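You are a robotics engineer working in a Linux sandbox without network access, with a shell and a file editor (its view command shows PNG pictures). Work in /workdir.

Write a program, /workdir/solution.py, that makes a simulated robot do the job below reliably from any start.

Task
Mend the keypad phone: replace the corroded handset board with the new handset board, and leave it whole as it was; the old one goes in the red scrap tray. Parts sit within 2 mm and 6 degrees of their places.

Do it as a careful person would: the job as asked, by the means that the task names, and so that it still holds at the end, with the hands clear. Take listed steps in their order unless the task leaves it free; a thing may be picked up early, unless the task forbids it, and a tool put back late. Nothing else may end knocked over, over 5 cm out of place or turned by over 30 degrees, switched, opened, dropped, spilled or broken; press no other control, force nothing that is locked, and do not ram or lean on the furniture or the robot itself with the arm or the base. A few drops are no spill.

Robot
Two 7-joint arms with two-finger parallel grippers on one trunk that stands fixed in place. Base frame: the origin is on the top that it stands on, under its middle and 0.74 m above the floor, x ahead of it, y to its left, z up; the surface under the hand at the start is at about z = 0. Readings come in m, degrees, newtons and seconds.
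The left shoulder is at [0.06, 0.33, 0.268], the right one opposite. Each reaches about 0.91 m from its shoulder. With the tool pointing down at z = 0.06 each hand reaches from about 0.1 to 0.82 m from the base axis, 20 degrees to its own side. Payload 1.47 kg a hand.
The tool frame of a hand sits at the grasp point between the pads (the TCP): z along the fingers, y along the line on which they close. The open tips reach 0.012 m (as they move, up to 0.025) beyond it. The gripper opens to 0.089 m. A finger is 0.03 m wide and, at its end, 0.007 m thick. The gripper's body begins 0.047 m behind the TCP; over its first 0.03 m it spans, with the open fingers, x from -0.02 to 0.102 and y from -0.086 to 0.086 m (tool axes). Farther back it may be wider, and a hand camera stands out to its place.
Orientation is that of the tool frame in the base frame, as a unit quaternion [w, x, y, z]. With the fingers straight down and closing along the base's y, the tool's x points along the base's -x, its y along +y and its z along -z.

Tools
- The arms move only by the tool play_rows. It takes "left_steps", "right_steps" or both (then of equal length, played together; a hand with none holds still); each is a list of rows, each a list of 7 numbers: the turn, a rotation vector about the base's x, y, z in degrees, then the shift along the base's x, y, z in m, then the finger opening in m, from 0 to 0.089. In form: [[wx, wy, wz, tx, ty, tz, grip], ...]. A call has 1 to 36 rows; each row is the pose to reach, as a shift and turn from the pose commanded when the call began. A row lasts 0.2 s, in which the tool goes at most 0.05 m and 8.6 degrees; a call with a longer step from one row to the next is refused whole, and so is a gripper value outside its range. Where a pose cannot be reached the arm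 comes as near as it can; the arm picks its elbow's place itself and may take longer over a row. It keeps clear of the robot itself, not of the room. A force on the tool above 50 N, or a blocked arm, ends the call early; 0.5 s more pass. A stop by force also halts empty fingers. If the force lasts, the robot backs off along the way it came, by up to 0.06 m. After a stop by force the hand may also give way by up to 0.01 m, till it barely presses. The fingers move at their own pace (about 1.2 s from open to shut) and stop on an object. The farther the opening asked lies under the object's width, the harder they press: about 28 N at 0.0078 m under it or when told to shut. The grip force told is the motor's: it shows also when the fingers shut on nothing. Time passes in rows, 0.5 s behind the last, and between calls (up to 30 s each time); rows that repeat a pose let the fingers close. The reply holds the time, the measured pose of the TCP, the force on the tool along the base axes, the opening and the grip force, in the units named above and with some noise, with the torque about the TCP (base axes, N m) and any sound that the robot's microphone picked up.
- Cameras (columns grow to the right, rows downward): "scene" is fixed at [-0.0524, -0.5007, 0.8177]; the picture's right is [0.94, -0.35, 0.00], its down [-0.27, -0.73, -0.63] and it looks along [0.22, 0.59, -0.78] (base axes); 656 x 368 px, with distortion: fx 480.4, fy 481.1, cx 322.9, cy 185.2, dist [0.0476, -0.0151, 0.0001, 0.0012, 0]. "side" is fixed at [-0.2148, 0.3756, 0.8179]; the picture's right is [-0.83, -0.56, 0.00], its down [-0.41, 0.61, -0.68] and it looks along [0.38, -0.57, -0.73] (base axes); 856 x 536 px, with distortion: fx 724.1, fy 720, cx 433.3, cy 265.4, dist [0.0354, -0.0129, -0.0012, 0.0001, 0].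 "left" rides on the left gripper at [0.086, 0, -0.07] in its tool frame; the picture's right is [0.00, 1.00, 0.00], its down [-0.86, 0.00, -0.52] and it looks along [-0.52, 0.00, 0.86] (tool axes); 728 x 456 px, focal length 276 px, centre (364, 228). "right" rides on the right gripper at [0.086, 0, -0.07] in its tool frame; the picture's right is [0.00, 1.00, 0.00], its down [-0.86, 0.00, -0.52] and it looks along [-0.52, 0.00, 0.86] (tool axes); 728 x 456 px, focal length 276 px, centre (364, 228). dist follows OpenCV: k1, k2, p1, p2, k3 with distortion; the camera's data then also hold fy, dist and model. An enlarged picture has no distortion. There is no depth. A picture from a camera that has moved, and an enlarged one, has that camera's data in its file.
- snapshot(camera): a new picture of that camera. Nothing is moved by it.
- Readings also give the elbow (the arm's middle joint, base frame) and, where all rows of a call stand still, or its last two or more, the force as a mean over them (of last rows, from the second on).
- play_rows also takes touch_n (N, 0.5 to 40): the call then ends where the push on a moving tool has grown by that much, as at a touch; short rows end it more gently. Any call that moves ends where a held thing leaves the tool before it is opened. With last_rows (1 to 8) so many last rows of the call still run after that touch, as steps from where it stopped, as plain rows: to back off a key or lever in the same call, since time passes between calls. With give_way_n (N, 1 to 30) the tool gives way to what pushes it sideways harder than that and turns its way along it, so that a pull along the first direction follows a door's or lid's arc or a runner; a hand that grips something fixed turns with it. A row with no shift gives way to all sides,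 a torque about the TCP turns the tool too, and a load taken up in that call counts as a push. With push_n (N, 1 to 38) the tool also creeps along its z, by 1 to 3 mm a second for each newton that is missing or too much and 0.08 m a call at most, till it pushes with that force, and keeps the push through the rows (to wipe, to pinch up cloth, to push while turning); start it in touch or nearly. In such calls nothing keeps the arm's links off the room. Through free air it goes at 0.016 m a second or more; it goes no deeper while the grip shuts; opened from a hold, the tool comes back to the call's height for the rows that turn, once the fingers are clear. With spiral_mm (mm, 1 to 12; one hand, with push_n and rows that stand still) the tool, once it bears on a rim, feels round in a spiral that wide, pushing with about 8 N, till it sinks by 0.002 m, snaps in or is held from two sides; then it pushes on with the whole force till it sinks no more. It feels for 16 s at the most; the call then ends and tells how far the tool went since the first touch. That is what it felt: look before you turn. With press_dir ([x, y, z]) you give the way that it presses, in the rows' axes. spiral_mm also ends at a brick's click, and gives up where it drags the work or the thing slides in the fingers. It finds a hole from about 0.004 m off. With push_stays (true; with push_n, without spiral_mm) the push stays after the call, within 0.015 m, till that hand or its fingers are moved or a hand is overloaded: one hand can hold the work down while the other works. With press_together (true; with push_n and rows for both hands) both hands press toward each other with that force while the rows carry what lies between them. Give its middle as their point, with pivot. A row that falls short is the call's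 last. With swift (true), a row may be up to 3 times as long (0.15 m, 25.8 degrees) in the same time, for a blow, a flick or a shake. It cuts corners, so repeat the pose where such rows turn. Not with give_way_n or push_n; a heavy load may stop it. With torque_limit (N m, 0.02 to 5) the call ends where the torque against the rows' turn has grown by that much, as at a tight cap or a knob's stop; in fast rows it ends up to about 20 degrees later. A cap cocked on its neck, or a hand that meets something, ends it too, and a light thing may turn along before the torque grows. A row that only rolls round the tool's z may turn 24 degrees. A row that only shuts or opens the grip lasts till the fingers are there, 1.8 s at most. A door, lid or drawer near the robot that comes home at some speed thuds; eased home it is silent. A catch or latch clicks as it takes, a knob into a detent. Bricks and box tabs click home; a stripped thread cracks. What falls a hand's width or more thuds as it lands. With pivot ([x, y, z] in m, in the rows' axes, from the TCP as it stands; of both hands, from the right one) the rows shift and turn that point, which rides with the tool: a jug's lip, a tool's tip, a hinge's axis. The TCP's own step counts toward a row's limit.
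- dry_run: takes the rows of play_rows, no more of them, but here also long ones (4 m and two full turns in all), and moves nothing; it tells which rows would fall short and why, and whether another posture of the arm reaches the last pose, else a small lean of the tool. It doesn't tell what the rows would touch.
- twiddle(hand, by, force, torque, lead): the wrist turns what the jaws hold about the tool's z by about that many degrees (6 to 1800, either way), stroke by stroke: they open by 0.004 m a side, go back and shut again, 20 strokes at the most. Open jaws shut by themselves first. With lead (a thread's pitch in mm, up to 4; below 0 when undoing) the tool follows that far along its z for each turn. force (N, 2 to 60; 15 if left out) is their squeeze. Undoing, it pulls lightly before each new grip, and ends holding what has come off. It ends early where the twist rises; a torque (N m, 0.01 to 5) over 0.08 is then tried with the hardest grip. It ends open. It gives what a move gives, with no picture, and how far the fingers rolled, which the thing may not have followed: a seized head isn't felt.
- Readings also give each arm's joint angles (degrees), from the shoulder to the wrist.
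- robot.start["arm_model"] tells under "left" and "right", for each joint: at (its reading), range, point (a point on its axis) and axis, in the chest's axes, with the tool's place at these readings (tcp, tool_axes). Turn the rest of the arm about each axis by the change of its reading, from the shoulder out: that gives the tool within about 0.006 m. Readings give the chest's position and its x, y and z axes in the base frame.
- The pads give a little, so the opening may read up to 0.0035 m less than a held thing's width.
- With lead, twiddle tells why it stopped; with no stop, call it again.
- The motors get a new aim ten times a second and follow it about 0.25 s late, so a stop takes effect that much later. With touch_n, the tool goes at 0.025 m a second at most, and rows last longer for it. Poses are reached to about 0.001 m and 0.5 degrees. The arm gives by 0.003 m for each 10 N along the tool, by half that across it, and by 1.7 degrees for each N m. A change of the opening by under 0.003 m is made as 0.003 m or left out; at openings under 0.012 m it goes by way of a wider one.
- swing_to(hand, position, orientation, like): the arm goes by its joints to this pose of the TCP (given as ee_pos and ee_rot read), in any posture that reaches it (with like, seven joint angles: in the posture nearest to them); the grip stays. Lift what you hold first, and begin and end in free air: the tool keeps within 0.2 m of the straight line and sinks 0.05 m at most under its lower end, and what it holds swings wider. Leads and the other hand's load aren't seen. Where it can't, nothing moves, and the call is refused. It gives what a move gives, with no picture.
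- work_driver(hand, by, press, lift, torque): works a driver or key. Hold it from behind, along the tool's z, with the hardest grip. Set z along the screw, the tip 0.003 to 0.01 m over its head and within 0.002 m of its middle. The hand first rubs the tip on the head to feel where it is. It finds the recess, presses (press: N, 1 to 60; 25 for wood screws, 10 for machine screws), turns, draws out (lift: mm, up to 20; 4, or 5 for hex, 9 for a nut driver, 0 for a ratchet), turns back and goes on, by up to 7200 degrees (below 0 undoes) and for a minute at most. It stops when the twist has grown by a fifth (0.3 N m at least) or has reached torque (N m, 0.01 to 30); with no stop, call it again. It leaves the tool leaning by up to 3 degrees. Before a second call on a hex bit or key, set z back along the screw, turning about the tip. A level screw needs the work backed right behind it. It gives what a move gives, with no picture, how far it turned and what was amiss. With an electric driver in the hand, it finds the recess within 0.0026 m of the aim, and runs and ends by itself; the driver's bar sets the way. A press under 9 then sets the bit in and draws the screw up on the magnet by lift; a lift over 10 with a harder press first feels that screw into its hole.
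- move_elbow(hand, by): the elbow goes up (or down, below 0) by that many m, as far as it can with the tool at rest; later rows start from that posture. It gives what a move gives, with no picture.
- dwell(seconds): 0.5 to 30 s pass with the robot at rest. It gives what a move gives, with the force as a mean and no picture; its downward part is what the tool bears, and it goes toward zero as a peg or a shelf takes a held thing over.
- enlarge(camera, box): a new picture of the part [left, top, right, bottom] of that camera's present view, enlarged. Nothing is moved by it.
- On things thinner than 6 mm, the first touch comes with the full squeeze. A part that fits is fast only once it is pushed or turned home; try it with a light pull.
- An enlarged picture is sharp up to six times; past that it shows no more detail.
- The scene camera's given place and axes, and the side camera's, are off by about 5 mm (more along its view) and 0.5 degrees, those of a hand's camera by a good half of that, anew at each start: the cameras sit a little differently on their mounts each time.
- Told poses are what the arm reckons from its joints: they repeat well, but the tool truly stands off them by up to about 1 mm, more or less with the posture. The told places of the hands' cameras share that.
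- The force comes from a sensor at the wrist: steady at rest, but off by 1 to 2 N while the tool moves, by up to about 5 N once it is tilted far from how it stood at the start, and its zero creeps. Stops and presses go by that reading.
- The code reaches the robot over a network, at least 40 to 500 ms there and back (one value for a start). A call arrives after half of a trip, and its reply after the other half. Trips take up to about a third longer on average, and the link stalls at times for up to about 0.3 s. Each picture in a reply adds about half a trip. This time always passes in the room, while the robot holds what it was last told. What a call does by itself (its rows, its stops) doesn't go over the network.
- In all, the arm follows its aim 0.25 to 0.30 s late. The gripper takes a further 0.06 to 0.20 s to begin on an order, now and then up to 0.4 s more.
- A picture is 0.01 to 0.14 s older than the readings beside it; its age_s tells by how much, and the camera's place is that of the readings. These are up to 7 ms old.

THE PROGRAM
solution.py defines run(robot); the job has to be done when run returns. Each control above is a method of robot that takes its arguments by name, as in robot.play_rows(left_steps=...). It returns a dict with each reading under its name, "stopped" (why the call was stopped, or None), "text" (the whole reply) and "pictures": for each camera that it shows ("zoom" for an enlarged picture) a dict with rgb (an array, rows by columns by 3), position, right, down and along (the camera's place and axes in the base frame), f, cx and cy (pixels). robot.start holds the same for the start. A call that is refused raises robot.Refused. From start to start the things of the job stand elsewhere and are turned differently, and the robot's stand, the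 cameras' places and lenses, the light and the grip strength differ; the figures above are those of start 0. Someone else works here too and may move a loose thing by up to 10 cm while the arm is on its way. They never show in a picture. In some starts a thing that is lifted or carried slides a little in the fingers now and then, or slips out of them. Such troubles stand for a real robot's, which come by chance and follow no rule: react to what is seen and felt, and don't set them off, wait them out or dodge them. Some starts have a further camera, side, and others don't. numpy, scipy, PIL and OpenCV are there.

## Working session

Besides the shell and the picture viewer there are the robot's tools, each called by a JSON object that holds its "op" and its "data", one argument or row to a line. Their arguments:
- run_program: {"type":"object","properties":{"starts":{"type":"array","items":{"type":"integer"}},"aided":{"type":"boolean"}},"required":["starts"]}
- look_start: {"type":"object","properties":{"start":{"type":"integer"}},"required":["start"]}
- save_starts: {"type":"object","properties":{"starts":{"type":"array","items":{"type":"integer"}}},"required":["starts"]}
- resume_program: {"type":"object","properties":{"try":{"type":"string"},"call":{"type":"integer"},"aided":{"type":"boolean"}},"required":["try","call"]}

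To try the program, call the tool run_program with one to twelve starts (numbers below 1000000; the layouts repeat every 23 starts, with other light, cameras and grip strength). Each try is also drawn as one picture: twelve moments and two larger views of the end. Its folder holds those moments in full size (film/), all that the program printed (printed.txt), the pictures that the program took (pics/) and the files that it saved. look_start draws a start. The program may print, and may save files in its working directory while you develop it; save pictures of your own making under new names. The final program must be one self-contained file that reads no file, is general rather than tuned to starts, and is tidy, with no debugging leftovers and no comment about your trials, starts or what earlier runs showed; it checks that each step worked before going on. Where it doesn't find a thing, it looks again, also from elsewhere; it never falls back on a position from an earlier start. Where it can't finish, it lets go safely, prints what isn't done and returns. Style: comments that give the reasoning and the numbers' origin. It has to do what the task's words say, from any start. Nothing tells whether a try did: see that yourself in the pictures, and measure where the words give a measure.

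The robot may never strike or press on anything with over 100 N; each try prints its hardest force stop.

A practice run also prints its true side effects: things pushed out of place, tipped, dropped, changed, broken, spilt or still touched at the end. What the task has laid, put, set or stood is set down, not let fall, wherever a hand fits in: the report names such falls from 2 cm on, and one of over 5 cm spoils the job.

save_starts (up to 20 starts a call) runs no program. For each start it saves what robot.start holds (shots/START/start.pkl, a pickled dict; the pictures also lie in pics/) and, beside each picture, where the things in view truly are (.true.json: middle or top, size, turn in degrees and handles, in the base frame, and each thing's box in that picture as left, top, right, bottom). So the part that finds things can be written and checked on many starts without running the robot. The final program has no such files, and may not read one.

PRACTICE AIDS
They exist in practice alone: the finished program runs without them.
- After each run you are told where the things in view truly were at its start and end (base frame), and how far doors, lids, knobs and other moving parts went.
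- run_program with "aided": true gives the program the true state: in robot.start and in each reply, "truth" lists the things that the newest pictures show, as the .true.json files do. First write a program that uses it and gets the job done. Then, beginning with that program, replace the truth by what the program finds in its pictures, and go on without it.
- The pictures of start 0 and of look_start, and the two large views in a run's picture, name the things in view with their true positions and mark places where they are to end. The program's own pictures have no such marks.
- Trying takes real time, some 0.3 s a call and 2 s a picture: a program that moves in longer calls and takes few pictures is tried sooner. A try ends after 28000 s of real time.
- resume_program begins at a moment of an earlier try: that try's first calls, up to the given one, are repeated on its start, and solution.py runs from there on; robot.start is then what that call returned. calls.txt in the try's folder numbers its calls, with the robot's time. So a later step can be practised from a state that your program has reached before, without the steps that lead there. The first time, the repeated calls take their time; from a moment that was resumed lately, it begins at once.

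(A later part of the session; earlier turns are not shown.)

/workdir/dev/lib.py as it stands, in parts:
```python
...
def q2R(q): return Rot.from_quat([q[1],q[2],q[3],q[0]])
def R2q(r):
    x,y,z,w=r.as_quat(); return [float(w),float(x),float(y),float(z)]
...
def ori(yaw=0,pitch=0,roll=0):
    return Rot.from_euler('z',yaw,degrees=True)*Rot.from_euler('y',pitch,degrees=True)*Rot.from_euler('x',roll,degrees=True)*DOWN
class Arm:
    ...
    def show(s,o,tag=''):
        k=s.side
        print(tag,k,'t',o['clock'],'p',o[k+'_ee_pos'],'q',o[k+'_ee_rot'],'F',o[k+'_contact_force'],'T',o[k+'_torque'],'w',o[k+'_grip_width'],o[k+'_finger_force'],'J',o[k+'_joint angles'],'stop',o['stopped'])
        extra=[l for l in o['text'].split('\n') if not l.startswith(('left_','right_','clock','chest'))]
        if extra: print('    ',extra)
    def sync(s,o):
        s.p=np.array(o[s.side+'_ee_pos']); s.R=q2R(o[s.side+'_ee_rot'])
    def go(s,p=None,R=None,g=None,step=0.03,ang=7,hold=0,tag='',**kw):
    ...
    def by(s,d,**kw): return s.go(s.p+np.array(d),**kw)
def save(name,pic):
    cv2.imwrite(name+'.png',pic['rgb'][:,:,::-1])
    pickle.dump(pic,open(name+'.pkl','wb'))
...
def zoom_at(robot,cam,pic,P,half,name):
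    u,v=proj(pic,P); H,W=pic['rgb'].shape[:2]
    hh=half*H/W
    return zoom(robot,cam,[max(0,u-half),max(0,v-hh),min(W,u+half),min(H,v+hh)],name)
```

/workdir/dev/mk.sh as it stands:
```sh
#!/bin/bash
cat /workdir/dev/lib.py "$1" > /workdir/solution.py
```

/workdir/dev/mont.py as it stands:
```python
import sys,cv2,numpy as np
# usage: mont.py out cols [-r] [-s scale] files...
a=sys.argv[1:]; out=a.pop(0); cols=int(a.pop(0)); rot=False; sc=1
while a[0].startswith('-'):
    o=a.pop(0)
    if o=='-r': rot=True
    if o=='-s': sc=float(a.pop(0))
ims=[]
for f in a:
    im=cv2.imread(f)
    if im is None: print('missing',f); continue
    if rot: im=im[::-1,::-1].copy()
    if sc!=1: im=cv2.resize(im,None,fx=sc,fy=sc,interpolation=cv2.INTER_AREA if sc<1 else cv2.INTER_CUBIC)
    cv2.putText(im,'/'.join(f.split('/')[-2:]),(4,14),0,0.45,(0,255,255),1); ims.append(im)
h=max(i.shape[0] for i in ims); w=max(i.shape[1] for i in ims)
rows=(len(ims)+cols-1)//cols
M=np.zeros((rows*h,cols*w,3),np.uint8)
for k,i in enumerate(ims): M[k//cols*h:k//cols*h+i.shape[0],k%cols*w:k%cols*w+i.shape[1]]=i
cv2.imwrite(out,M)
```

```bash
cd /workdir; cat >> dev/lib.py <<'E'
def tip(w): return 0.012+np.sqrt(0.055**2-(w/2-0.008985)**2)-0.042039
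def truth(o,names=('cover','keypad','display','capsule','handset')):
    t=o.get('truth')
    if not t: return
    for x in (t['things'] if isinstance(t,dict) else t):
        if any(n in x['name'] for n in names) and 'rest' not in x['name']: print('   T',{k:v for k,v in x.items() if k!='box'})
def look(robot,name,targets=(),cam='right'):
    o=robot.snapshot(camera=cam); p=o['pictures'][cam]; save(name,p); truth(o)
    for i,(P,half) in enumerate(targets): zoom_at(robot,cam,p,P,half,f'{name}_{i}')
    return p
E
cat > dev/e3.py <<'E'
def run(robot):
    L=Arm(robot,'left'); R=Arm(robot,'right')
    L.go([0.42,0.1,0.36]); L.go([0.33,0.52,0.36],ori(40),step=0.045)
    R.go([0.27,-0.15,0.30])
    o=robot.swing_to(hand='right',position=[0.2,-0.02,0.22],orientation=R2q(ori(180)),like=[66,-20,0,145,0,55,66]); R.show(o,'swing'); R.sync(o)
    R.go([0.19,0,0.16],ori(180))
    look(robot,'a',[([0.05,0,0.08],130)])
    R.go([0.19,0,0.09],g=0.062)
    look(robot,'b',[([0.19,0,0.033],150)])
    # tip height at several openings, on the cream plate
    R.go([0.19,0,0.12]); R.go([0.19,0.215,0.12])
    for g in (0.048,0.036,0.012):
        R.go([0.19,0.215,0.007+tip(g)+0.008],g=g,hold=3)
        o=R.by([0,0,-0.014],step=0.0005,touch_n=2,tag='touch')
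        print(g,tip(g),o['right_ee_pos'][2]-tip(g))
        o=robot.dwell(seconds=0.5); R.show(o)
        look(robot,f'tip{int(g*1000)}',[([0.19,0.215,0.01],100)])
        R.by([0,0,0.01])
    R.go([0.19,0.215,0.12],g=0.062); R.go([0.19,0,0.12]); R.go([0.19,0,0.07])
    R.go([0.19,0,0.0265+tip(0.048)],step=0.004,touch_n=4,tag='down')
    look(robot,'c',[([0.19,0,0.033],150)])
    R.go(g=0.040,hold=3,tag='grip')
    look(robot,'d',[([0.19,0,0.033],150)])
    for i in range(8):
        R.by([0,0,0.001],hold=2,tag='pull')
    R.by([0,0,0.02],step=0.005)
    look(robot,'e',[([0.19,0,0.06],150)])
E
dev/mk.sh dev/e3.py
```

```text
(no output)
```

{"op": "run_program", "data": {
  "starts": [0],
  "aided": true
}}

```text
start 0: the program ran to its end; ended at 79 s after 50 calls; force stops 0; side effects: kp front is still touched; picture: runs/005_start0/film.png
truly, at the start (base frame, m): new handset board middle [0.108, -0.139, 0.015], turned -98.0 degrees; keypad middle [0.163, 0.0, 0.031], turned -90.0 degrees; small display middle [0.211, 0.0, 0.029], turned -90.0 degrees; front cover middle [0.19, 0.0, 0.029], turned -90.0 degrees; scrap top [0.27, -0.207, 0.006], turned -84.0 degrees; leaflet middle [0.486, 0.122, 0.133], turned -89.0 degrees; red scrap tray middle [0.27, -0.207, 0.015], turned -84.0 degrees; washer middle [0.247, -0.447, 0.015], turned -90.0 degrees; washer middle [0.247, -0.492, 0.015], turned -90.0 degrees; clamp jaw middle [0.18, -0.451, 0.015], turned -90.0 degrees; purple board rest middle [0.103, -0.176, 0.008], turned -98.0 degrees; cream cover rest middle [0.185, 0.185, 0.008], turned -90.0 degrees; thumb nut middle [0.247, -0.56, 0.014], turned -90.0 degrees; grey clamp rest middle [0.185, -0.515, 0.008], turned -90.0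 degrees
truly, at the end (base frame, m): new handset board middle [0.108, -0.139, 0.015], turned -98.0 degrees; keypad middle [0.163, 0.0, 0.031], turned -90.0 degrees; small display middle [0.211, 0.0, 0.029], turned -90.0 degrees; receiver capsule middle [0.239, 0.0, 0.029], turned -90.0 degrees; front cover middle [0.19, -0.001, 0.057], turned -90.0 degrees; corroded handset board middle [0.19, 0.0, 0.027], turned -90.0 degrees; scrap top [0.27, -0.207, 0.006], turned -84.0 degrees; cream cover rest middle [0.185, 0.185, 0.008], turned -90.0 degrees; purple board rest middle [0.103, -0.176, 0.008], turned -98.0 degrees; red scrap tray middle [0.27, -0.207, 0.015], turned -84.0 degrees; leaflet middle [0.486, 0.122, 0.133], turned -89.0 degrees; brown return box right front ear middle [0.271, 0.631, 0.002], turned to -0.0 degrees (shut 90.0, open 0.0); mended orange phone middle [0.15, 0.465, 0.008], turned -90.0 degrees; brown return box inner wall middle [0.15, 0.577, 0.002], turned to -0.0 degrees (shut 90.0, open 0.0); brown return box wall top middle [0.15, 0.605, 0.002], turned to -0.0 degrees (shut 90.0, open 0.0); leaflet middle [0.469, 0.8, 0.133], turned -90.0 degrees
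truly, parts that move: brown return box right front ear turns from 90 (shut) to 0 (open) degrees: -0 at the start, -0 to -0 on the way, -0 at the end; brown return box inner wall turns from 90 (shut) to 0 (open) degrees: -0 at the start, -0 to -0 on the way, -0 at the end; brown return box wall top turns from 90 (shut) to 0 (open) degrees: -0 at the start, -0 to -0 on the way, -0 at the end; brown return box front wall turns from 90 (shut) to 0 (open) degrees: -0 at the start, -0 to -0 on the way, -0 at the end; brown return box right side turns from 90 (shut) to 0 (open) degrees: 0 at the start, 0 to 0 on the way, 0 at the end
     ["right joints allow a turn about the tool's z of: [100.0, -240.0]"]
pull right t 69.9 p [0.1899, 0.0003, 0.0529] q [0.0, 1.0, -0.002, 0.003] F [-0.1, 0.3, 0.0] T [-0.04, -0.03, 0.0] w 0.0481 27.0 J [60.7, -1.4, 8.0, 152.5, -0.3, 28.8, 69.1] stop None
     ["right joints allow a turn about the tool's z of: [100.0, -240.0]"]
pull right t 71.4 p [0.1901, 0.0006, 0.0538] q [0.0, 1.0, -0.002, 0.003] F [-0.3, -0.2, 0.0] T [0.03, -0.06, 0.0] w 0.0481 27.3 J [60.7, -1.6, 8.0, 152.5, -0.3, 29.0, 69.1] stop None
     ["right joints allow a turn about the tool's z of: [100.0, -240.0]"]
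pull right t 73.0 p [0.1901, 0.0004, 0.0548] q [0.0, 1.0, -0.002, 0.003] F [-0.3, 0.2, 0.1] T [-0.03, -0.05, 0.0] w 0.0481 27.8 J [60.7, -1.7, 8.0, 152.5, -0.2, 29.2, 69.0] stop None
     ["right joints allow a turn about the tool's z of: [100.0, -240.0]"]
pull right t 74.5 p [0.1901, 0.0004, 0.0557] q [0.0, 1.0, -0.002, 0.003] F [0.1, 0.2, -0.1] T [-0.03, 0.01, 0.0] w 0.0481 27.3 J [60.7, -1.9, 8.0, 152.4, -0.2, 29.4, 69.0] stop None
     ["right joints allow a turn about the tool's z of: [100.0, -240.0]"]
pull right t 76.0 p [0.19, 0.0006, 0.0567] q [0.0, 1.0, -0.002, 0.003] F [0.0, 0.0, -0.1] T [0.01, 0.0, 0.0] w 0.0481 27.8 J [60.7, -2.1, 8.0, 152.4, -0.1, 29.6, 69.0] stop None
     ["right joints allow a turn about the tool's z of: [100.0, -240.0]"]
 right t 78.0 p [0.1898, 0.0004, 0.0777] q [0.0, 1.0, -0.001, 0.003] F [0.3, 0.2, -0.1] T [-0.03, 0.04, 0.0] w 0.0481 27.3 J [60.7, -5.9, 8.2, 151.8, 0.9, 33.9, 68.2] stop None
     ["right joints allow a turn about the tool's z of: [110.0, -240.0]"]
   T {'name': 'new handset board', 'centre': [0.108, -0.139, 0.015], 'size': [0.042, 0.108, 0.002], 'yaw': -98.0, 'tilt': 0, 'foot_top_z': [0.014, 0.017]}
   T {'name': 'keypad', 'centre': [0.163, 0.0, 0.031], 'size': [0.037, 0.046, 0.007], 'yaw': -90.0, 'tilt': 0, 'foot_top_z': [0.027, 0.034]}
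   T {'name': 'small display', 'centre': [0.211, 0.0, 0.029], 'size': [0.036, 0.043, 0.004], 'yaw': -90.0, 'tilt': 0, 'foot_top_z': [0.027, 0.031]}
   T {'name': 'receiver capsule', 'centre': [0.239, 0.0, 0.029], 'size': [0.014, 0.006, 0.004], 'yaw': -90.0, 'tilt': 0, 'foot_top_z': [0.027, 0.031]}
   T {'name': 'front cover', 'centre': [0.19, 0.0, 0.057], 'size': [0.048, 0.114, 0.007], 'yaw': -90.0, 'tilt': 0, 'foot_top_z': [0.054, 0.061]}
   T {'name': 'corroded handset board', 'centre': [0.19, 0.0, 0.027], 'size': [0.042, 0.108, 0.002], 'yaw': -90.0, 'tilt': 0, 'foot_top_z': [0.026, 0.029]}
```

```bash
cd /workdir; cat > dev/last.sh <<'E'
#!/bin/bash
ls -d /workdir/runs/* | tail -1
E
chmod +x dev/last.sh; grep -v "joints allow" $(dev/last.sh)/printed.txt | cut -c1-260
```

```text
 left t 1.9 p [0.42, 0.1002, 0.3603] q [0.001, 0.0, 1.0, -0.001] F [-0.2, -0.1, 0.1] T [0.02, -0.03, 0.0] w 0.0887 0.0 J [21.0, -10.0, 10.3, 105.8, 1.8, 83.9, -149.0] stop None
 left t 5.7 p [0.3307, 0.5191, 0.3597] q [0.001, -0.341, 0.94, -0.002] F [0.3, -0.2, 0.0] T [0.02, 0.03, -0.01] w 0.0887 0.1 J [-1.6, -31.8, -23.9, 121.5, -12.2, 88.1, -161.9] stop None
 right t 7.9 p [0.2697, -0.1498, 0.2993] q [0.002, 0.0, 1.0, 0.0] F [-0.1, 0.0, 0.1] T [0.0, 0.0, 0.0] w 0.0887 0.0 J [77.6, -46.4, -25.4, 139.1, -18.3, 84.5, -118.7] stop None
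swing right t 12.6 p [0.2002, -0.0203, 0.2202] q [-0.001, 1.0, 0.003, -0.001] F [0.1, -0.1, 0.3] T [0.02, 0.01, 0.0] w 0.0887 0.0 J [62.1, -24.9, 3.1, 142.3, 1.7, 62.5, 63.9] stop None
 right t 14.1 p [0.189, 0.0003, 0.1597] q [0.004, 1.0, -0.003, 0.002] F [-0.1, -0.2, 0.0] T [0.03, -0.01, 0.0] w 0.0887 0.0 J [62.3, -16.9, 6.3, 146.1, 1.9, 51.0, 67.4] stop None
   T {'name': 'new handset board', 'centre': [0.108, -0.139, 0.015], 'size': [0.042, 0.108, 0.002], 'yaw': -98.0, 'tilt': 0, 'foot_top_z': [0.014, 0.017]}
   T {'name': 'keypad', 'centre': [0.163, 0.0, 0.031], 'size': [0.037, 0.046, 0.007], 'yaw': -90.0, 'tilt': 0, 'foot_top_z': [0.027, 0.034]}
   T {'name': 'small display', 'centre': [0.211, 0.0, 0.029], 'size': [0.036, 0.043, 0.004], 'yaw': -90.0, 'tilt': 0, 'foot_top_z': [0.027, 0.031]}
   T {'name': 'front cover', 'centre': [0.19, 0.0, 0.029], 'size': [0.048, 0.114, 0.007], 'yaw': -90.0, 'tilt': 0, 'foot_top_z': [0.026, 0.033]}
 right t 16.9 p [0.1893, 0.0004, 0.0895] q [0.003, 1.0, -0.003, 0.002] F [-0.1, 0.1, 0.0] T [-0.02, -0.02, 0.0] w 0.0621 0.0 J [61.3, -7.7, 7.6, 151.0, 1.2, 36.9, 68.1] stop None
   T {'name': 'new handset board', 'centre': [0.108, -0.139, 0.015], 'size': [0.042, 0.108, 0.002], 'yaw': -98.0, 'tilt': 0, 'foot_top_z': [0.014, 0.017]}
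   T {'name': 'keypad', 'centre': [0.163, 0.0, 0.031], 'size': [0.037, 0.046, 0.007], 'yaw': -90.0, 'tilt': 0, 'foot_top_z': [0.027, 0.034]}
   T {'name': 'small display', 'centre': [0.211, 0.0, 0.029], 'size': [0.036, 0.043, 0.004], 'yaw': -90.0, 'tilt': 0, 'foot_top_z': [0.027, 0.031]}
   T {'name': 'receiver capsule', 'centre': [0.239, 0.0, 0.029], 'size': [0.014, 0.006, 0.004], 'yaw': -90.0, 'tilt': 0, 'foot_top_z': [0.027, 0.031]}
   T {'name': 'front cover', 'centre': [0.19, 0.0, 0.029], 'size': [0.048, 0.114, 0.007], 'yaw': -90.0, 'tilt': 0, 'foot_top_z': [0.026, 0.033]}
 right t 19.3 p [0.1895, 0.0, 0.1199] q [0.001, 1.0, -0.002, 0.003] F [0.0, 0.2, 0.2] T [-0.03, -0.01, 0.0] w 0.0621 0.0 J [61.2, -12.4, 7.6, 149.5, 1.9, 42.8, 67.5] stop None
 right t 21.8 p [0.19, 0.2152, 0.1198] q [0.004, 1.0, -0.002, 0.002] F [-0.3, 0.0, -0.3] T [0.02, -0.06, -0.01] w 0.0621 0.1 J [69.6, 24.2, 8.0, 103.6, -4.4, 52.8, 79.9] stop None
 right t 23.9 p [0.1897, 0.2152, 0.0377] q [0.002, 1.0, -0.003, 0.002] F [-0.2, 0.0, 0.1] T [0.0, -0.04, 0.0] w 0.0481 0.1 J [70.1, 32.2, 7.2, 106.3, -6.1, 42.1, 81.1] stop None
touch right t 28.0 p [0.1896, 0.2155, 0.0314] q [0.002, 1.0, -0.003, 0.002] F [0.2, -0.4, 1.2] T [-0.01, 0.04, 0.01] w 0.0481 0.1 J [70.1, 32.9, 7.2, 106.3, -6.2, 41.3, 81.1] stop stopped in row 16 (right hand): the force on the tool changed by as much as was 
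0.048 0.02287177182389235 0.008528228176107648
 right t 29.4 p [0.1896, 0.2156, 0.0314] q [0.002, 1.0, -0.003, 0.002] F [-0.1, -0.4, 0.6] T [0.02, 0.0, 0.01] w 0.0481 0.1 J [70.2, 32.9, 7.1, 106.3, -6.3, 41.3, 81.2] stop None
   T {'name': 'new handset board', 'centre': [0.108, -0.139, 0.015], 'size': [0.042, 0.108, 0.002], 'yaw': -98.0, 'tilt': 0, 'foot_top_z': [0.014, 0.017]}
   T {'name': 'keypad', 'centre': [0.163, 0.0, 0.031], 'size': [0.037, 0.046, 0.007], 'yaw': -90.0, 'tilt': 0, 'foot_top_z': [0.027, 0.034]}
   T {'name': 'small display', 'centre': [0.211, 0.0, 0.029], 'size': [0.036, 0.043, 0.004], 'yaw': -90.0, 'tilt': 0, 'foot_top_z': [0.027, 0.031]}
   T {'name': 'receiver capsule', 'centre': [0.239, 0.0, 0.029], 'size': [0.014, 0.006, 0.004], 'yaw': -90.0, 'tilt': 0, 'foot_top_z': [0.027, 0.031]}
   T {'name': 'front cover', 'centre': [0.19, 0.0, 0.029], 'size': [0.048, 0.114, 0.007], 'yaw': -90.0, 'tilt': 0, 'foot_top_z': [0.026, 0.033]}
 right t 31.7 p [0.1895, 0.215, 0.0411] q [0.002, 1.0, -0.003, 0.002] F [0.1, 0.1, 0.1] T [-0.01, 0.01, -0.01] w 0.0481 0.1 J [70.1, 31.7, 7.3, 106.4, -6.1, 42.5, 81.0] stop None
 right t 33.5 p [0.1903, 0.2148, 0.0391] q [0.002, 1.0, -0.003, 0.002] F [-0.1, 0.2, 0.2] T [-0.04, -0.01, 0.0] w 0.036 0.1 J [70.0, 31.9, 7.3, 106.4, -6.1, 42.2, 81.0] stop None
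touch right t 37.6 p [0.1902, 0.2148, 0.0324] q [0.002, 1.0, -0.003, 0.002] F [0.0, -0.3, 0.8] T [0.02, 0.0, 0.0] w 0.036 0.1 J [70.1, 32.7, 7.2, 106.5, -6.2, 41.4, 81.1] stop stopped in row 16 (right hand): the force on the tool changed by as much as was aske
0.036 0.024217149651445037 0.008182850348554961
 right t 39.0 p [0.1902, 0.2149, 0.0324] q [0.002, 1.0, -0.003, 0.002] F [0.3, -0.3, 0.7] T [0.0, 0.04, 0.01] w 0.036 0.1 J [70.1, 32.7, 7.2, 106.4, -6.2, 41.4, 81.1] stop None
   T {'name': 'new handset board', 'centre': [0.108, -0.139, 0.015], 'size': [0.042, 0.108, 0.002], 'yaw': -98.0, 'tilt': 0, 'foot_top_z': [0.014, 0.017]}
   T {'name': 'keypad', 'centre': [0.163, 0.0, 0.031], 'size': [0.037, 0.046, 0.007], 'yaw': -90.0, 'tilt': 0, 'foot_top_z': [0.027, 0.034]}
   T {'name': 'small display', 'centre': [0.211, 0.0, 0.029], 'size': [0.036, 0.043, 0.004], 'yaw': -90.0, 'tilt': 0, 'foot_top_z': [0.027, 0.031]}
   T {'name': 'front cover', 'centre': [0.19, 0.0, 0.029], 'size': [0.048, 0.114, 0.007], 'yaw': -90.0, 'tilt': 0, 'foot_top_z': [0.026, 0.033]}
 right t 41.2 p [0.1899, 0.2145, 0.0423] q [0.002, 1.0, -0.003, 0.002] F [0.2, 0.0, 0.2] T [0.0, 0.02, 0.0] w 0.036 0.0 J [70.0, 31.5, 7.3, 106.5, -6.0, 42.5, 81.0] stop None
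 right t 43.0 p [0.19, 0.2149, 0.0404] q [0.002, 1.0, -0.003, 0.002] F [0.1, 0.3, 0.1] T [-0.05, 0.0, 0.01] w 0.0119 0.1 J [70.0, 31.8, 7.3, 106.4, -6.1, 42.3, 81.0] stop None
touch right t 47.3 p [0.1899, 0.2148, 0.0332] q [0.002, 1.0, -0.003, 0.002] F [0.4, -0.3, 0.8] T [-0.01, 0.05, 0.0] w 0.0119 0.0 J [70.1, 32.6, 7.2, 106.5, -6.2, 41.5, 81.1] stop stopped in row 17 (right hand): the force on the tool changed by as much as was a
0.012 0.02487993821806827 0.008320061781931731
 right t 48.7 p [0.1899, 0.2149, 0.0332] q [0.002, 1.0, -0.003, 0.002] F [0.1, 0.0, 0.5] T [-0.04, 0.02, 0.01] w 0.0119 0.0 J [70.1, 32.6, 7.2, 106.4, -6.2, 41.5, 81.1] stop None
   T {'name': 'new handset board', 'centre': [0.108, -0.139, 0.015], 'size': [0.042, 0.108, 0.002], 'yaw': -98.0, 'tilt': 0, 'foot_top_z': [0.014, 0.017]}
   T {'name': 'keypad', 'centre': [0.163, 0.0, 0.031], 'size': [0.037, 0.046, 0.007], 'yaw': -90.0, 'tilt': 0, 'foot_top_z': [0.027, 0.034]}
   T {'name': 'small display', 'centre': [0.211, 0.0, 0.029], 'size': [0.036, 0.043, 0.004], 'yaw': -90.0, 'tilt': 0, 'foot_top_z': [0.027, 0.031]}
   T {'name': 'front cover', 'centre': [0.19, 0.0, 0.029], 'size': [0.048, 0.114, 0.007], 'yaw': -90.0, 'tilt': 0, 'foot_top_z': [0.026, 0.033]}
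 right t 51.1 p [0.1902, 0.2145, 0.0432] q [0.002, 1.0, -0.003, 0.002] F [0.1, -0.1, -0.2] T [0.01, 0.0, 0.0] w 0.0119 0.1 J [69.9, 31.4, 7.4, 106.5, -6.1, 42.6, 81.0] stop None
 right t 52.8 p [0.1903, 0.2153, 0.1202] q [0.001, 1.0, -0.003, 0.003] F [0.0, -0.3, -0.3] T [0.04, -0.01, -0.01] w 0.0623 0.0 J [69.2, 24.0, 8.4, 103.9, -4.7, 52.5, 80.0] stop None
 right t 55.3 p [0.1902, 0.0004, 0.1202] q [0.0, 1.0, -0.002, 0.003] F [0.1, 0.2, 0.1] T [-0.03, 0.02, 0.0] w 0.0623 0.1 J [61.8, -12.4, 6.9, 149.5, 1.7, 42.6, 67.5] stop None
 right t 56.7 p [0.19, 0.0001, 0.0703] q [0.002, 1.0, -0.002, 0.003] F [0.2, 0.1, 0.6] T [-0.01, 0.02, 0.01] w 0.0623 0.1 J [61.0, -4.5, 7.8, 151.9, 0.5, 32.6, 68.6] stop None
down right t 58.9 p [0.1902, 0.0001, 0.0496] q [0.001, 1.0, -0.002, 0.003] F [0.3, 0.0, 0.3] T [0.0, 0.03, 0.01] w 0.0623 0.0 J [60.7, -0.7, 7.9, 152.5, -0.5, 28.2, 69.3] stop None
   T {'name': 'new handset board', 'centre': [0.108, -0.139, 0.015], 'size': [0.042, 0.108, 0.002], 'yaw': -98.0, 'tilt': 0, 'foot_top_z': [0.014, 0.017]}
   T {'name': 'keypad', 'centre': [0.163, 0.0, 0.031], 'size': [0.037, 0.046, 0.007], 'yaw': -90.0, 'tilt': 0, 'foot_top_z': [0.027, 0.034]}
   T {'name': 'small display', 'centre': [0.211, 0.0, 0.029], 'size': [0.036, 0.043, 0.004], 'yaw': -90.0, 'tilt': 0, 'foot_top_z': [0.027, 0.031]}
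   T {'name': 'receiver capsule', 'centre': [0.239, 0.0, 0.029], 'size': [0.014, 0.006, 0.004], 'yaw': -90.0, 'tilt': 0, 'foot_top_z': [0.027, 0.031]}
   T {'name': 'front cover', 'centre': [0.19, 0.0, 0.029], 'size': [0.048, 0.114, 0.007], 'yaw': -90.0, 'tilt': 0, 'foot_top_z': [0.026, 0.033]}
grip right t 62.4 p [0.1902, 0.0004, 0.0497] q [-0.001, 1.0, 0.0, 0.004] F [1.1, 2.5, 0.2] T [0.06, 0.03, 0.13] w 0.0481 27.3 J [60.7, -0.8, 7.9, 152.7, -0.4, 28.0, 68.9] stop None
   T {'name': 'new handset board', 'centre': [0.108, -0.139, 0.015], 'size': [0.042, 0.108, 0.002], 'yaw': -98.0, 'tilt': 0, 'foot_top_z': [0.014, 0.017]}
   T {'name': 'keypad', 'centre': [0.163, 0.0, 0.031], 'size': [0.037, 0.046, 0.007], 'yaw': -90.0, 'tilt': 0, 'foot_top_z': [0.027, 0.034]}
   T {'name': 'small display', 'centre': [0.211, 0.0, 0.029], 'size': [0.036, 0.043, 0.004], 'yaw': -90.0, 'tilt': 0, 'foot_top_z': [0.027, 0.031]}
   T {'name': 'receiver capsule', 'centre': [0.239, 0.0, 0.029], 'size': [0.014, 0.006, 0.004], 'yaw': -90.0, 'tilt': 0, 'foot_top_z': [0.027, 0.031]}
   T {'name': 'front cover', 'centre': [0.19, 0.0, 0.03], 'size': [0.048, 0.114, 0.007], 'yaw': -90.0, 'tilt': 0, 'foot_top_z': [0.026, 0.033]}
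pull right t 65.2 p [0.1901, 0.0005, 0.0498] q [0.0, 1.0, -0.001, 0.003] F [0.1, 1.3, 0.5] T [-0.02, 0.01, 0.06] w 0.0481 27.0 J [60.7, -0.8, 8.0, 152.6, -0.5, 28.1, 69.2] stop None
pull right t 66.7 p [0.19, 0.0004, 0.051] q [0.0, 1.0, -0.001, 0.003] F [0.2, 0.3, 0.9] T [0.02, 0.01, 0.02] w 0.0481 27.0 J [60.7, -1.0, 8.0, 152.5, -0.4, 28.4, 69.2] stop None
pull right t 68.3 p [0.1899, 0.0006, 0.052] q [0.0, 1.0, -0.002, 0.003] F [-0.1, 0.0, 0.0] T [0.0, -0.02, 0.0] w 0.0481 27.3 J [60.7, -1.2, 8.0, 152.5, -0.4, 28.6, 69.2] stop None
pull right t 69.9 p [0.1899, 0.0003, 0.0529] q [0.0, 1.0, -0.002, 0.003] F [-0.1, 0.3, 0.0] T [-0.04, -0.03, 0.0] w 0.0481 27.0 J [60.7, -1.4, 8.0, 152.5, -0.3, 28.8, 69.1] stop None
pull right t 71.4 p [0.1901, 0.0006, 0.0538] q [0.0, 1.0, -0.002, 0.003] F [-0.3, -0.2, 0.0] T [0.03, -0.06, 0.0] w 0.0481 27.3 J [60.7, -1.6, 8.0, 152.5, -0.3, 29.0, 69.1] stop None
pull right t 73.0 p [0.1901, 0.0004, 0.0548] q [0.0, 1.0, -0.002, 0.003] F [-0.3, 0.2, 0.1] T [-0.03, -0.05, 0.0] w 0.0481 27.8 J [60.7, -1.7, 8.0, 152.5, -0.2, 29.2, 69.0] stop None
pull right t 74.5 p [0.1901, 0.0004, 0.0557] q [0.0, 1.0, -0.002, 0.003] F [0.1, 0.2, -0.1] T [-0.03, 0.01, 0.0] w 0.0481 27.3 J [60.7, -1.9, 8.0, 152.4, -0.2, 29.4, 69.0] stop None
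pull right t 76.0 p [0.19, 0.0006, 0.0567] q [0.0, 1.0, -0.002, 0.003] F [0.0, 0.0, -0.1] T [0.01, 0.0, 0.0] w 0.0481 27.8 J [60.7, -2.1, 8.0, 152.4, -0.1, 29.6, 69.0] stop None
 right t 78.0 p [0.1898, 0.0004, 0.0777] q [0.0, 1.0, -0.001, 0.003] F [0.3, 0.2, -0.1] T [-0.03, 0.04, 0.0] w 0.0481 27.3 J [60.7, -5.9, 8.2, 151.8, 0.9, 33.9, 68.2] stop None
   T {'name': 'new handset board', 'centre': [0.108, -0.139, 0.015], 'size': [0.042, 0.108, 0.002], 'yaw': -98.0, 'tilt': 0, 'foot_top_z': [0.014, 0.017]}
   T {'name': 'keypad', 'centre': [0.163, 0.0, 0.031], 'size': [0.037, 0.046, 0.007], 'yaw': -90.0, 'tilt': 0, 'foot_top_z': [0.027, 0.034]}
   T {'name': 'small display', 'centre': [0.211, 0.0, 0.029], 'size': [0.036, 0.043, 0.004], 'yaw': -90.0, 'tilt': 0, 'foot_top_z': [0.027, 0.031]}
   T {'name': 'receiver capsule', 'centre': [0.239, 0.0, 0.029], 'size': [0.014, 0.006, 0.004], 'yaw': -90.0, 'tilt': 0, 'foot_top_z': [0.027, 0.031]}
   T {'name': 'front cover', 'centre': [0.19, 0.0, 0.057], 'size': [0.048, 0.114, 0.007], 'yaw': -90.0, 'tilt': 0, 'foot_top_z': [0.054, 0.061]}
   T {'name': 'corroded handset board', 'centre': [0.19, 0.0, 0.027], 'size': [0.042, 0.108, 0.002], 'yaw': -90.0, 'tilt': 0, 'foot_top_z': [0.026, 0.029]}
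```

```bash
cd $(/workdir/dev/last.sh); python3 ../../dev/mont.py ../../pics/m.png 2 a.png a_0.png b_0.png tip12_0.png d_0.png e_0.png; grep -n "" calls.txt | tail -3
```

```text
48:48 78.0 s play_rows
49:49 78.4 s snapshot
50:50 79.0 s enlarge
```

View /workdir/pics/m.png

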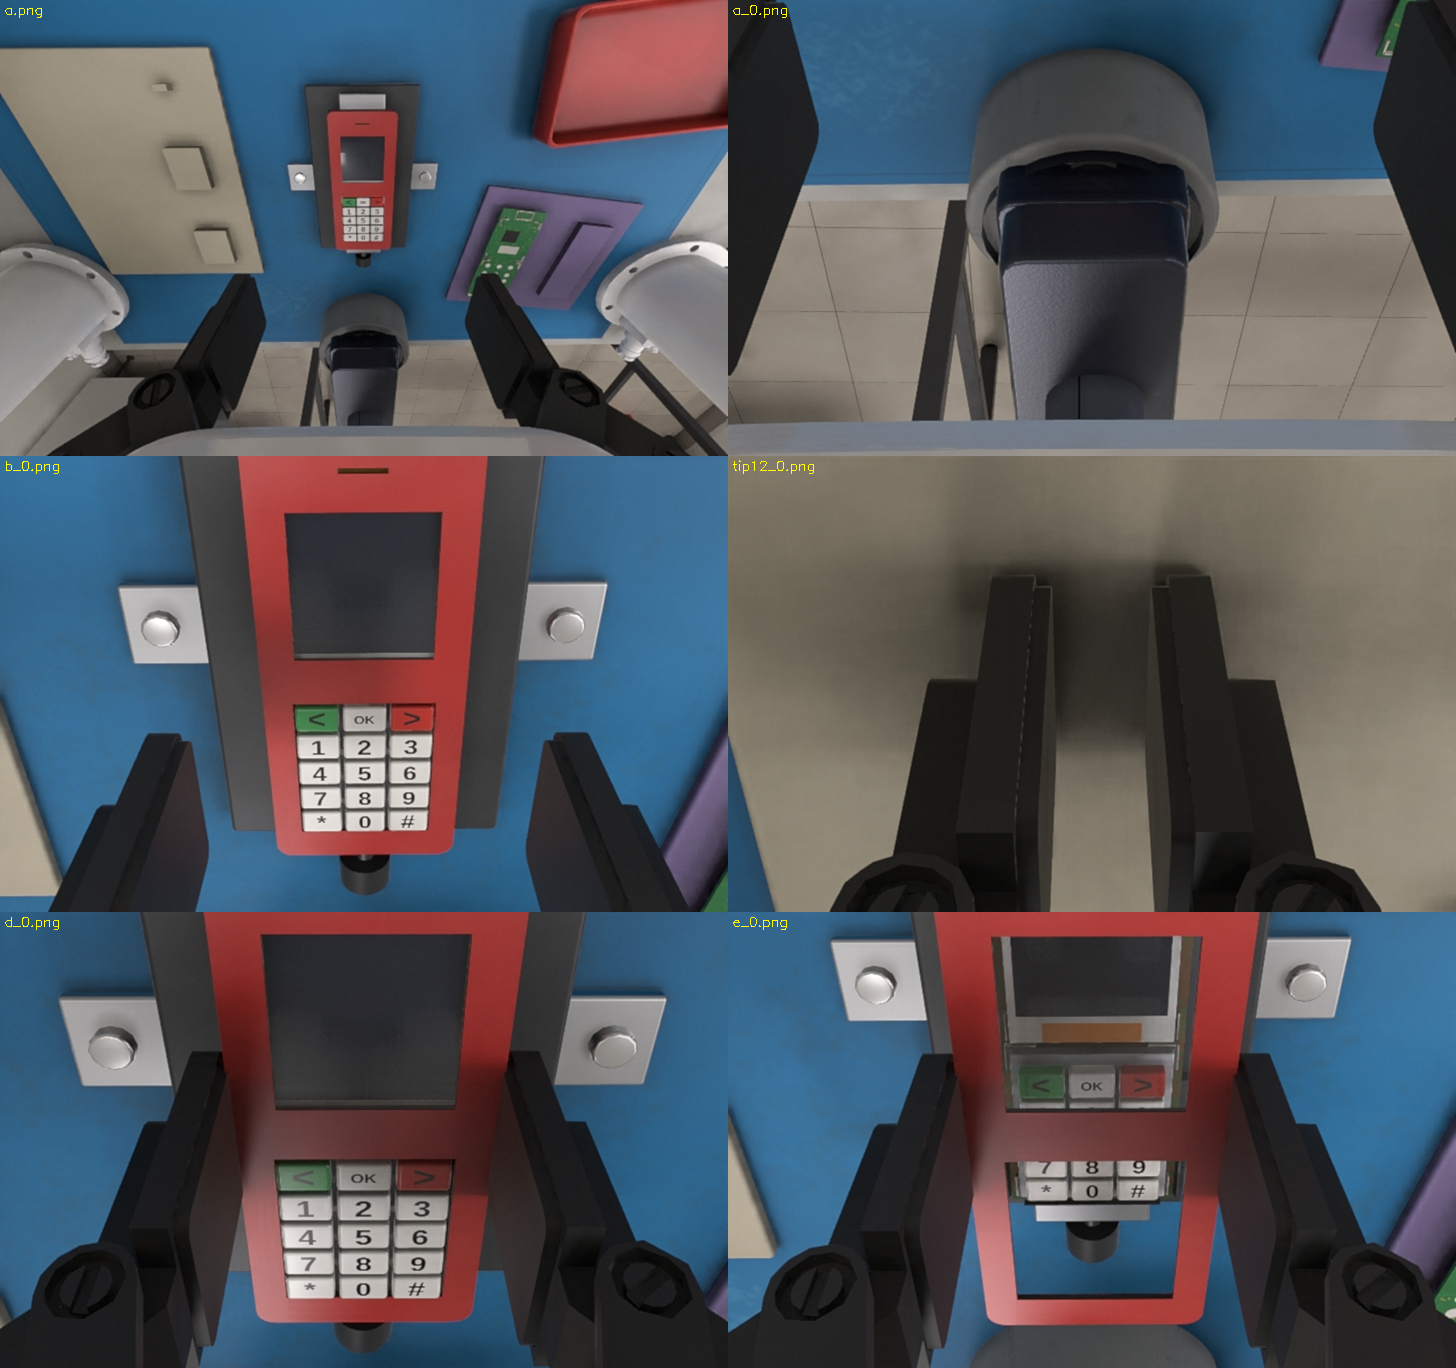

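```bash
cd /workdir; cat >> dev/lib.py <<'E'
_log=open('log.txt','w')
def print(*a):
    _log.write(' '.join(str(x) for x in a)+'\n'); _log.flush()
def _show(s,o,tag=''):
    k=s.side
    if not tag and not o['stopped']: return
    e=(q2R(o[k+'_ee_rot'])*ori(180).inv()).as_rotvec(degrees=True).round(2).tolist()
    print(tag,o['clock'],o[k+'_ee_pos'],e,'F',o[k+'_contact_force'],'T',o[k+'_torque'],'w',o[k+'_grip_width'],o[k+'_finger_force'],(o['stopped'] or '')[:60])
    extra=[l for l in o['text'].split('\n') if not l.startswith(('left_','right_','clock','chest','stopped')) and 'joints allow' not in l]
    if extra: print('    ',extra)
Arm.show=_show
def truth(o,names=('cover','keypad','display','capsule','handset')):
    t=o.get('truth')
    if not t: return
    print('  T',' | '.join(f"{x['name'][:9]} {x['centre']} {x['yaw']} {x['tilt']}" for x in (t['things'] if isinstance(t,dict) else t) if any(n in x['name'] for n in names) and 'rest' not in x['name']))
E
cat > dev/e4.py <<'E'
def run(robot):
    R=Arm(robot,'right'); R.g=0.040; R.p=np.array([0.19,0,0.0774]); R.R=ori(180)
    R.go([0.19,0,0.09]); R.go([0.185,0.215,0.09]); R.go([0.185,0.215,0.037])
    R.by([0,0,-0.01],step=0.0007,touch_n=2,tag='touch')
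    R.go(g=0.06,hold=1,tag='open'); R.go([0.185,0.215,0.09],ori(180))
    look(robot,'cov',[([0.185,0.215,0.015],150)])
    R.go([0.16,0,0.09],g=0.089)
    look(robot,'in',[([0.19,0,0.03],190),([0.235,0,0.03],61),([0.21,0,0.03],90),([0.163,0,0.03],70)])
    R.go([0.2,0,0.065])
    look(robot,'in2',[([0.235,0,0.03],61),([0.21,0.015,0.03],61),([0.19,0.015,0.03],61),([0.145,0.015,0.03],61)])
    R.go([0.19,0.0,0.11],ori(270,0))
    R.go([0.19,0.02,0.075],ori(270,-25))
    look(robot,'sd',[([0.19,0,0.03],150),([0.235,0,0.03],61),([0.19,0.015,0.03],61),([0.145,0.015,0.03],61)])
    R.go([0.19,0.0,0.11],ori(270,0))
    R.go([0.19,0.0,0.11],ori(180,0))
E
dev/mk.sh dev/e4.py
```

```text
(no output)
```

{"op": "resume_program", "data": {
  "try": "005_start0",
  "call": 48,
  "aided": true
}}

```text
start 0: the program ran to its end; ended at 114 s after 29 calls; force stops 0; side effects: none; picture: runs/006_start0/film.png
truly, at the start (base frame, m): new handset board middle [0.108, -0.139, 0.015], turned -98.0 degrees; keypad middle [0.163, 0.0, 0.031], turned -90.0 degrees; small display middle [0.211, 0.0, 0.029], turned -90.0 degrees; front cover middle [0.19, 0.0, 0.029], turned -90.0 degrees; scrap top [0.27, -0.207, 0.006], turned -84.0 degrees; leaflet middle [0.486, 0.122, 0.133], turned -89.0 degrees; red scrap tray middle [0.27, -0.207, 0.015], turned -84.0 degrees; washer middle [0.247, -0.447, 0.015], turned -90.0 degrees; washer middle [0.247, -0.492, 0.015], turned -90.0 degrees; clamp jaw middle [0.18, -0.451, 0.015], turned -90.0 degrees; purple board rest middle [0.103, -0.176, 0.008], turned -98.0 degrees; cream cover rest middle [0.185, 0.185, 0.008], turned -90.0 degrees; thumb nut middle [0.247, -0.56, 0.014], turned -90.0 degrees; grey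 clamp rest middle [0.185, -0.515, 0.008], turned -90.0 degrees
truly, at the end (base frame, m): new handset board middle [0.108, -0.139, 0.015], turned -98.0 degrees; keypad middle [0.163, 0.0, 0.031], turned -90.0 degrees; small display middle [0.211, 0.0, 0.029], turned -90.0 degrees; receiver capsule middle [0.239, 0.0, 0.029], turned -90.0 degrees; front cover middle [0.185, 0.214, 0.01], turned -90.0 degrees; corroded handset board middle [0.19, 0.0, 0.027], turned -90.0 degrees; scrap top [0.27, -0.207, 0.006], turned -84.0 degrees; cream cover rest middle [0.185, 0.185, 0.008], turned -90.0 degrees; purple board rest middle [0.103, -0.176, 0.008], turned -98.0 degrees; red scrap tray middle [0.27, -0.207, 0.015], turned -84.0 degrees; leaflet middle [0.486, 0.122, 0.133], turned -89.0 degrees; brown return box right front ear middle [0.271, 0.631, 0.002], turned to -0.0 degrees (shut 90.0, open 0.0); mended orange phone middle [0.15, 0.465, 0.008], turned -90.0 degrees; brown return box inner wall middle [0.15, 0.577, 0.002], turned to -0.0 degrees (shut 90.0, open 0.0); brown return box wall top middle [0.15, 0.605, 0.002], turned to -0.0 degrees (shut 90.0, open 0.0); leaflet middle [0.469, 0.8, 0.133], turned -90.0 degrees
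truly, parts that move: brown return box right front ear turns from 90 (shut) to 0 (open) degrees: -0 at the start, -0 to -0 on the way, -0 at the end; brown return box inner wall turns from 90 (shut) to 0 (open) degrees: -0 at the start, -0 to -0 on the way, -0 at the end; brown return box wall top turns from 90 (shut) to 0 (open) degrees: -0 at the start, -0 to -0 on the way, -0 at the end; brown return box front wall turns from 90 (shut) to 0 (open) degrees: -0 at the start, -0 to -0 on the way, -0 at the end; brown return box right side turns from 90 (shut) to 0 (open) degrees: 0 at the start, 0 to 0 on the way, 0 at the end
```

```bash
cd $(/workdir/dev/last.sh); pwd; cat log.txt;  python3 ../../dev/mont.py ../../pics/m.png 2 in_0.png in_1.png in_2.png in_3.png in2_1.png in2_2.png;  python3 ../../dev/mont.py ../../pics/m2.png 2 -r sd_0.png sd_1.png sd_2.png sd_3.png
```

```text
/workdir/runs/006_start0
touch 86.2 [0.185, 0.2152, 0.0315] [-0.11, -0.23, -0.23] F [-0.1, -0.1, 0.9] T [-0.01, 0.0, 0.0] w 0.0481 27.3 stopped in row 12 (right hand): the force on the tool change
open 88.0 [0.185, 0.2152, 0.0314] [-0.11, -0.23, -0.23] F [0.2, 0.1, 0.3] T [-0.01, 0.03, 0.0] w 0.06 0.0 
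  T new hands [0.108, -0.139, 0.015] -98.0 0 | keypad [0.163, 0.0, 0.031] -90.0 0 | small dis [0.211, 0.0, 0.029] -90.0 0 | front cov [0.185, 0.214, 0.01] -90.0 0 | corroded  [0.19, 0.0, 0.027] -90.0 0
  T new hands [0.108, -0.139, 0.015] -98.0 0 | keypad [0.163, 0.0, 0.031] -90.0 0 | small dis [0.211, 0.0, 0.029] -90.0 0 | receiver  [0.239, 0.0, 0.029] -90.0 0 | front cov [0.185, 0.214, 0.01] -90.0 0 | corroded  [0.19, 0.0, 0.027] -90.0 0
  T new hands [0.108, -0.139, 0.015] -98.0 0 | keypad [0.163, 0.0, 0.031] -90.0 0 | small dis [0.211, 0.0, 0.029] -90.0 0 | receiver  [0.239, 0.0, 0.029] -90.0 0 | front cov [0.185, 0.214, 0.01] -90.0 0 | corroded  [0.19, 0.0, 0.027] -90.0 0
  T new hands [0.108, -0.139, 0.015] -98.0 0 | keypad [0.163, 0.0, 0.031] -90.0 0 | small dis [0.211, 0.0, 0.029] -90.0 0 | receiver  [0.239, 0.0, 0.029] -90.0 0 | front cov [0.185, 0.214, 0.01] -90.0 0 | corroded  [0.19, 0.0, 0.027] -90.0 0
```

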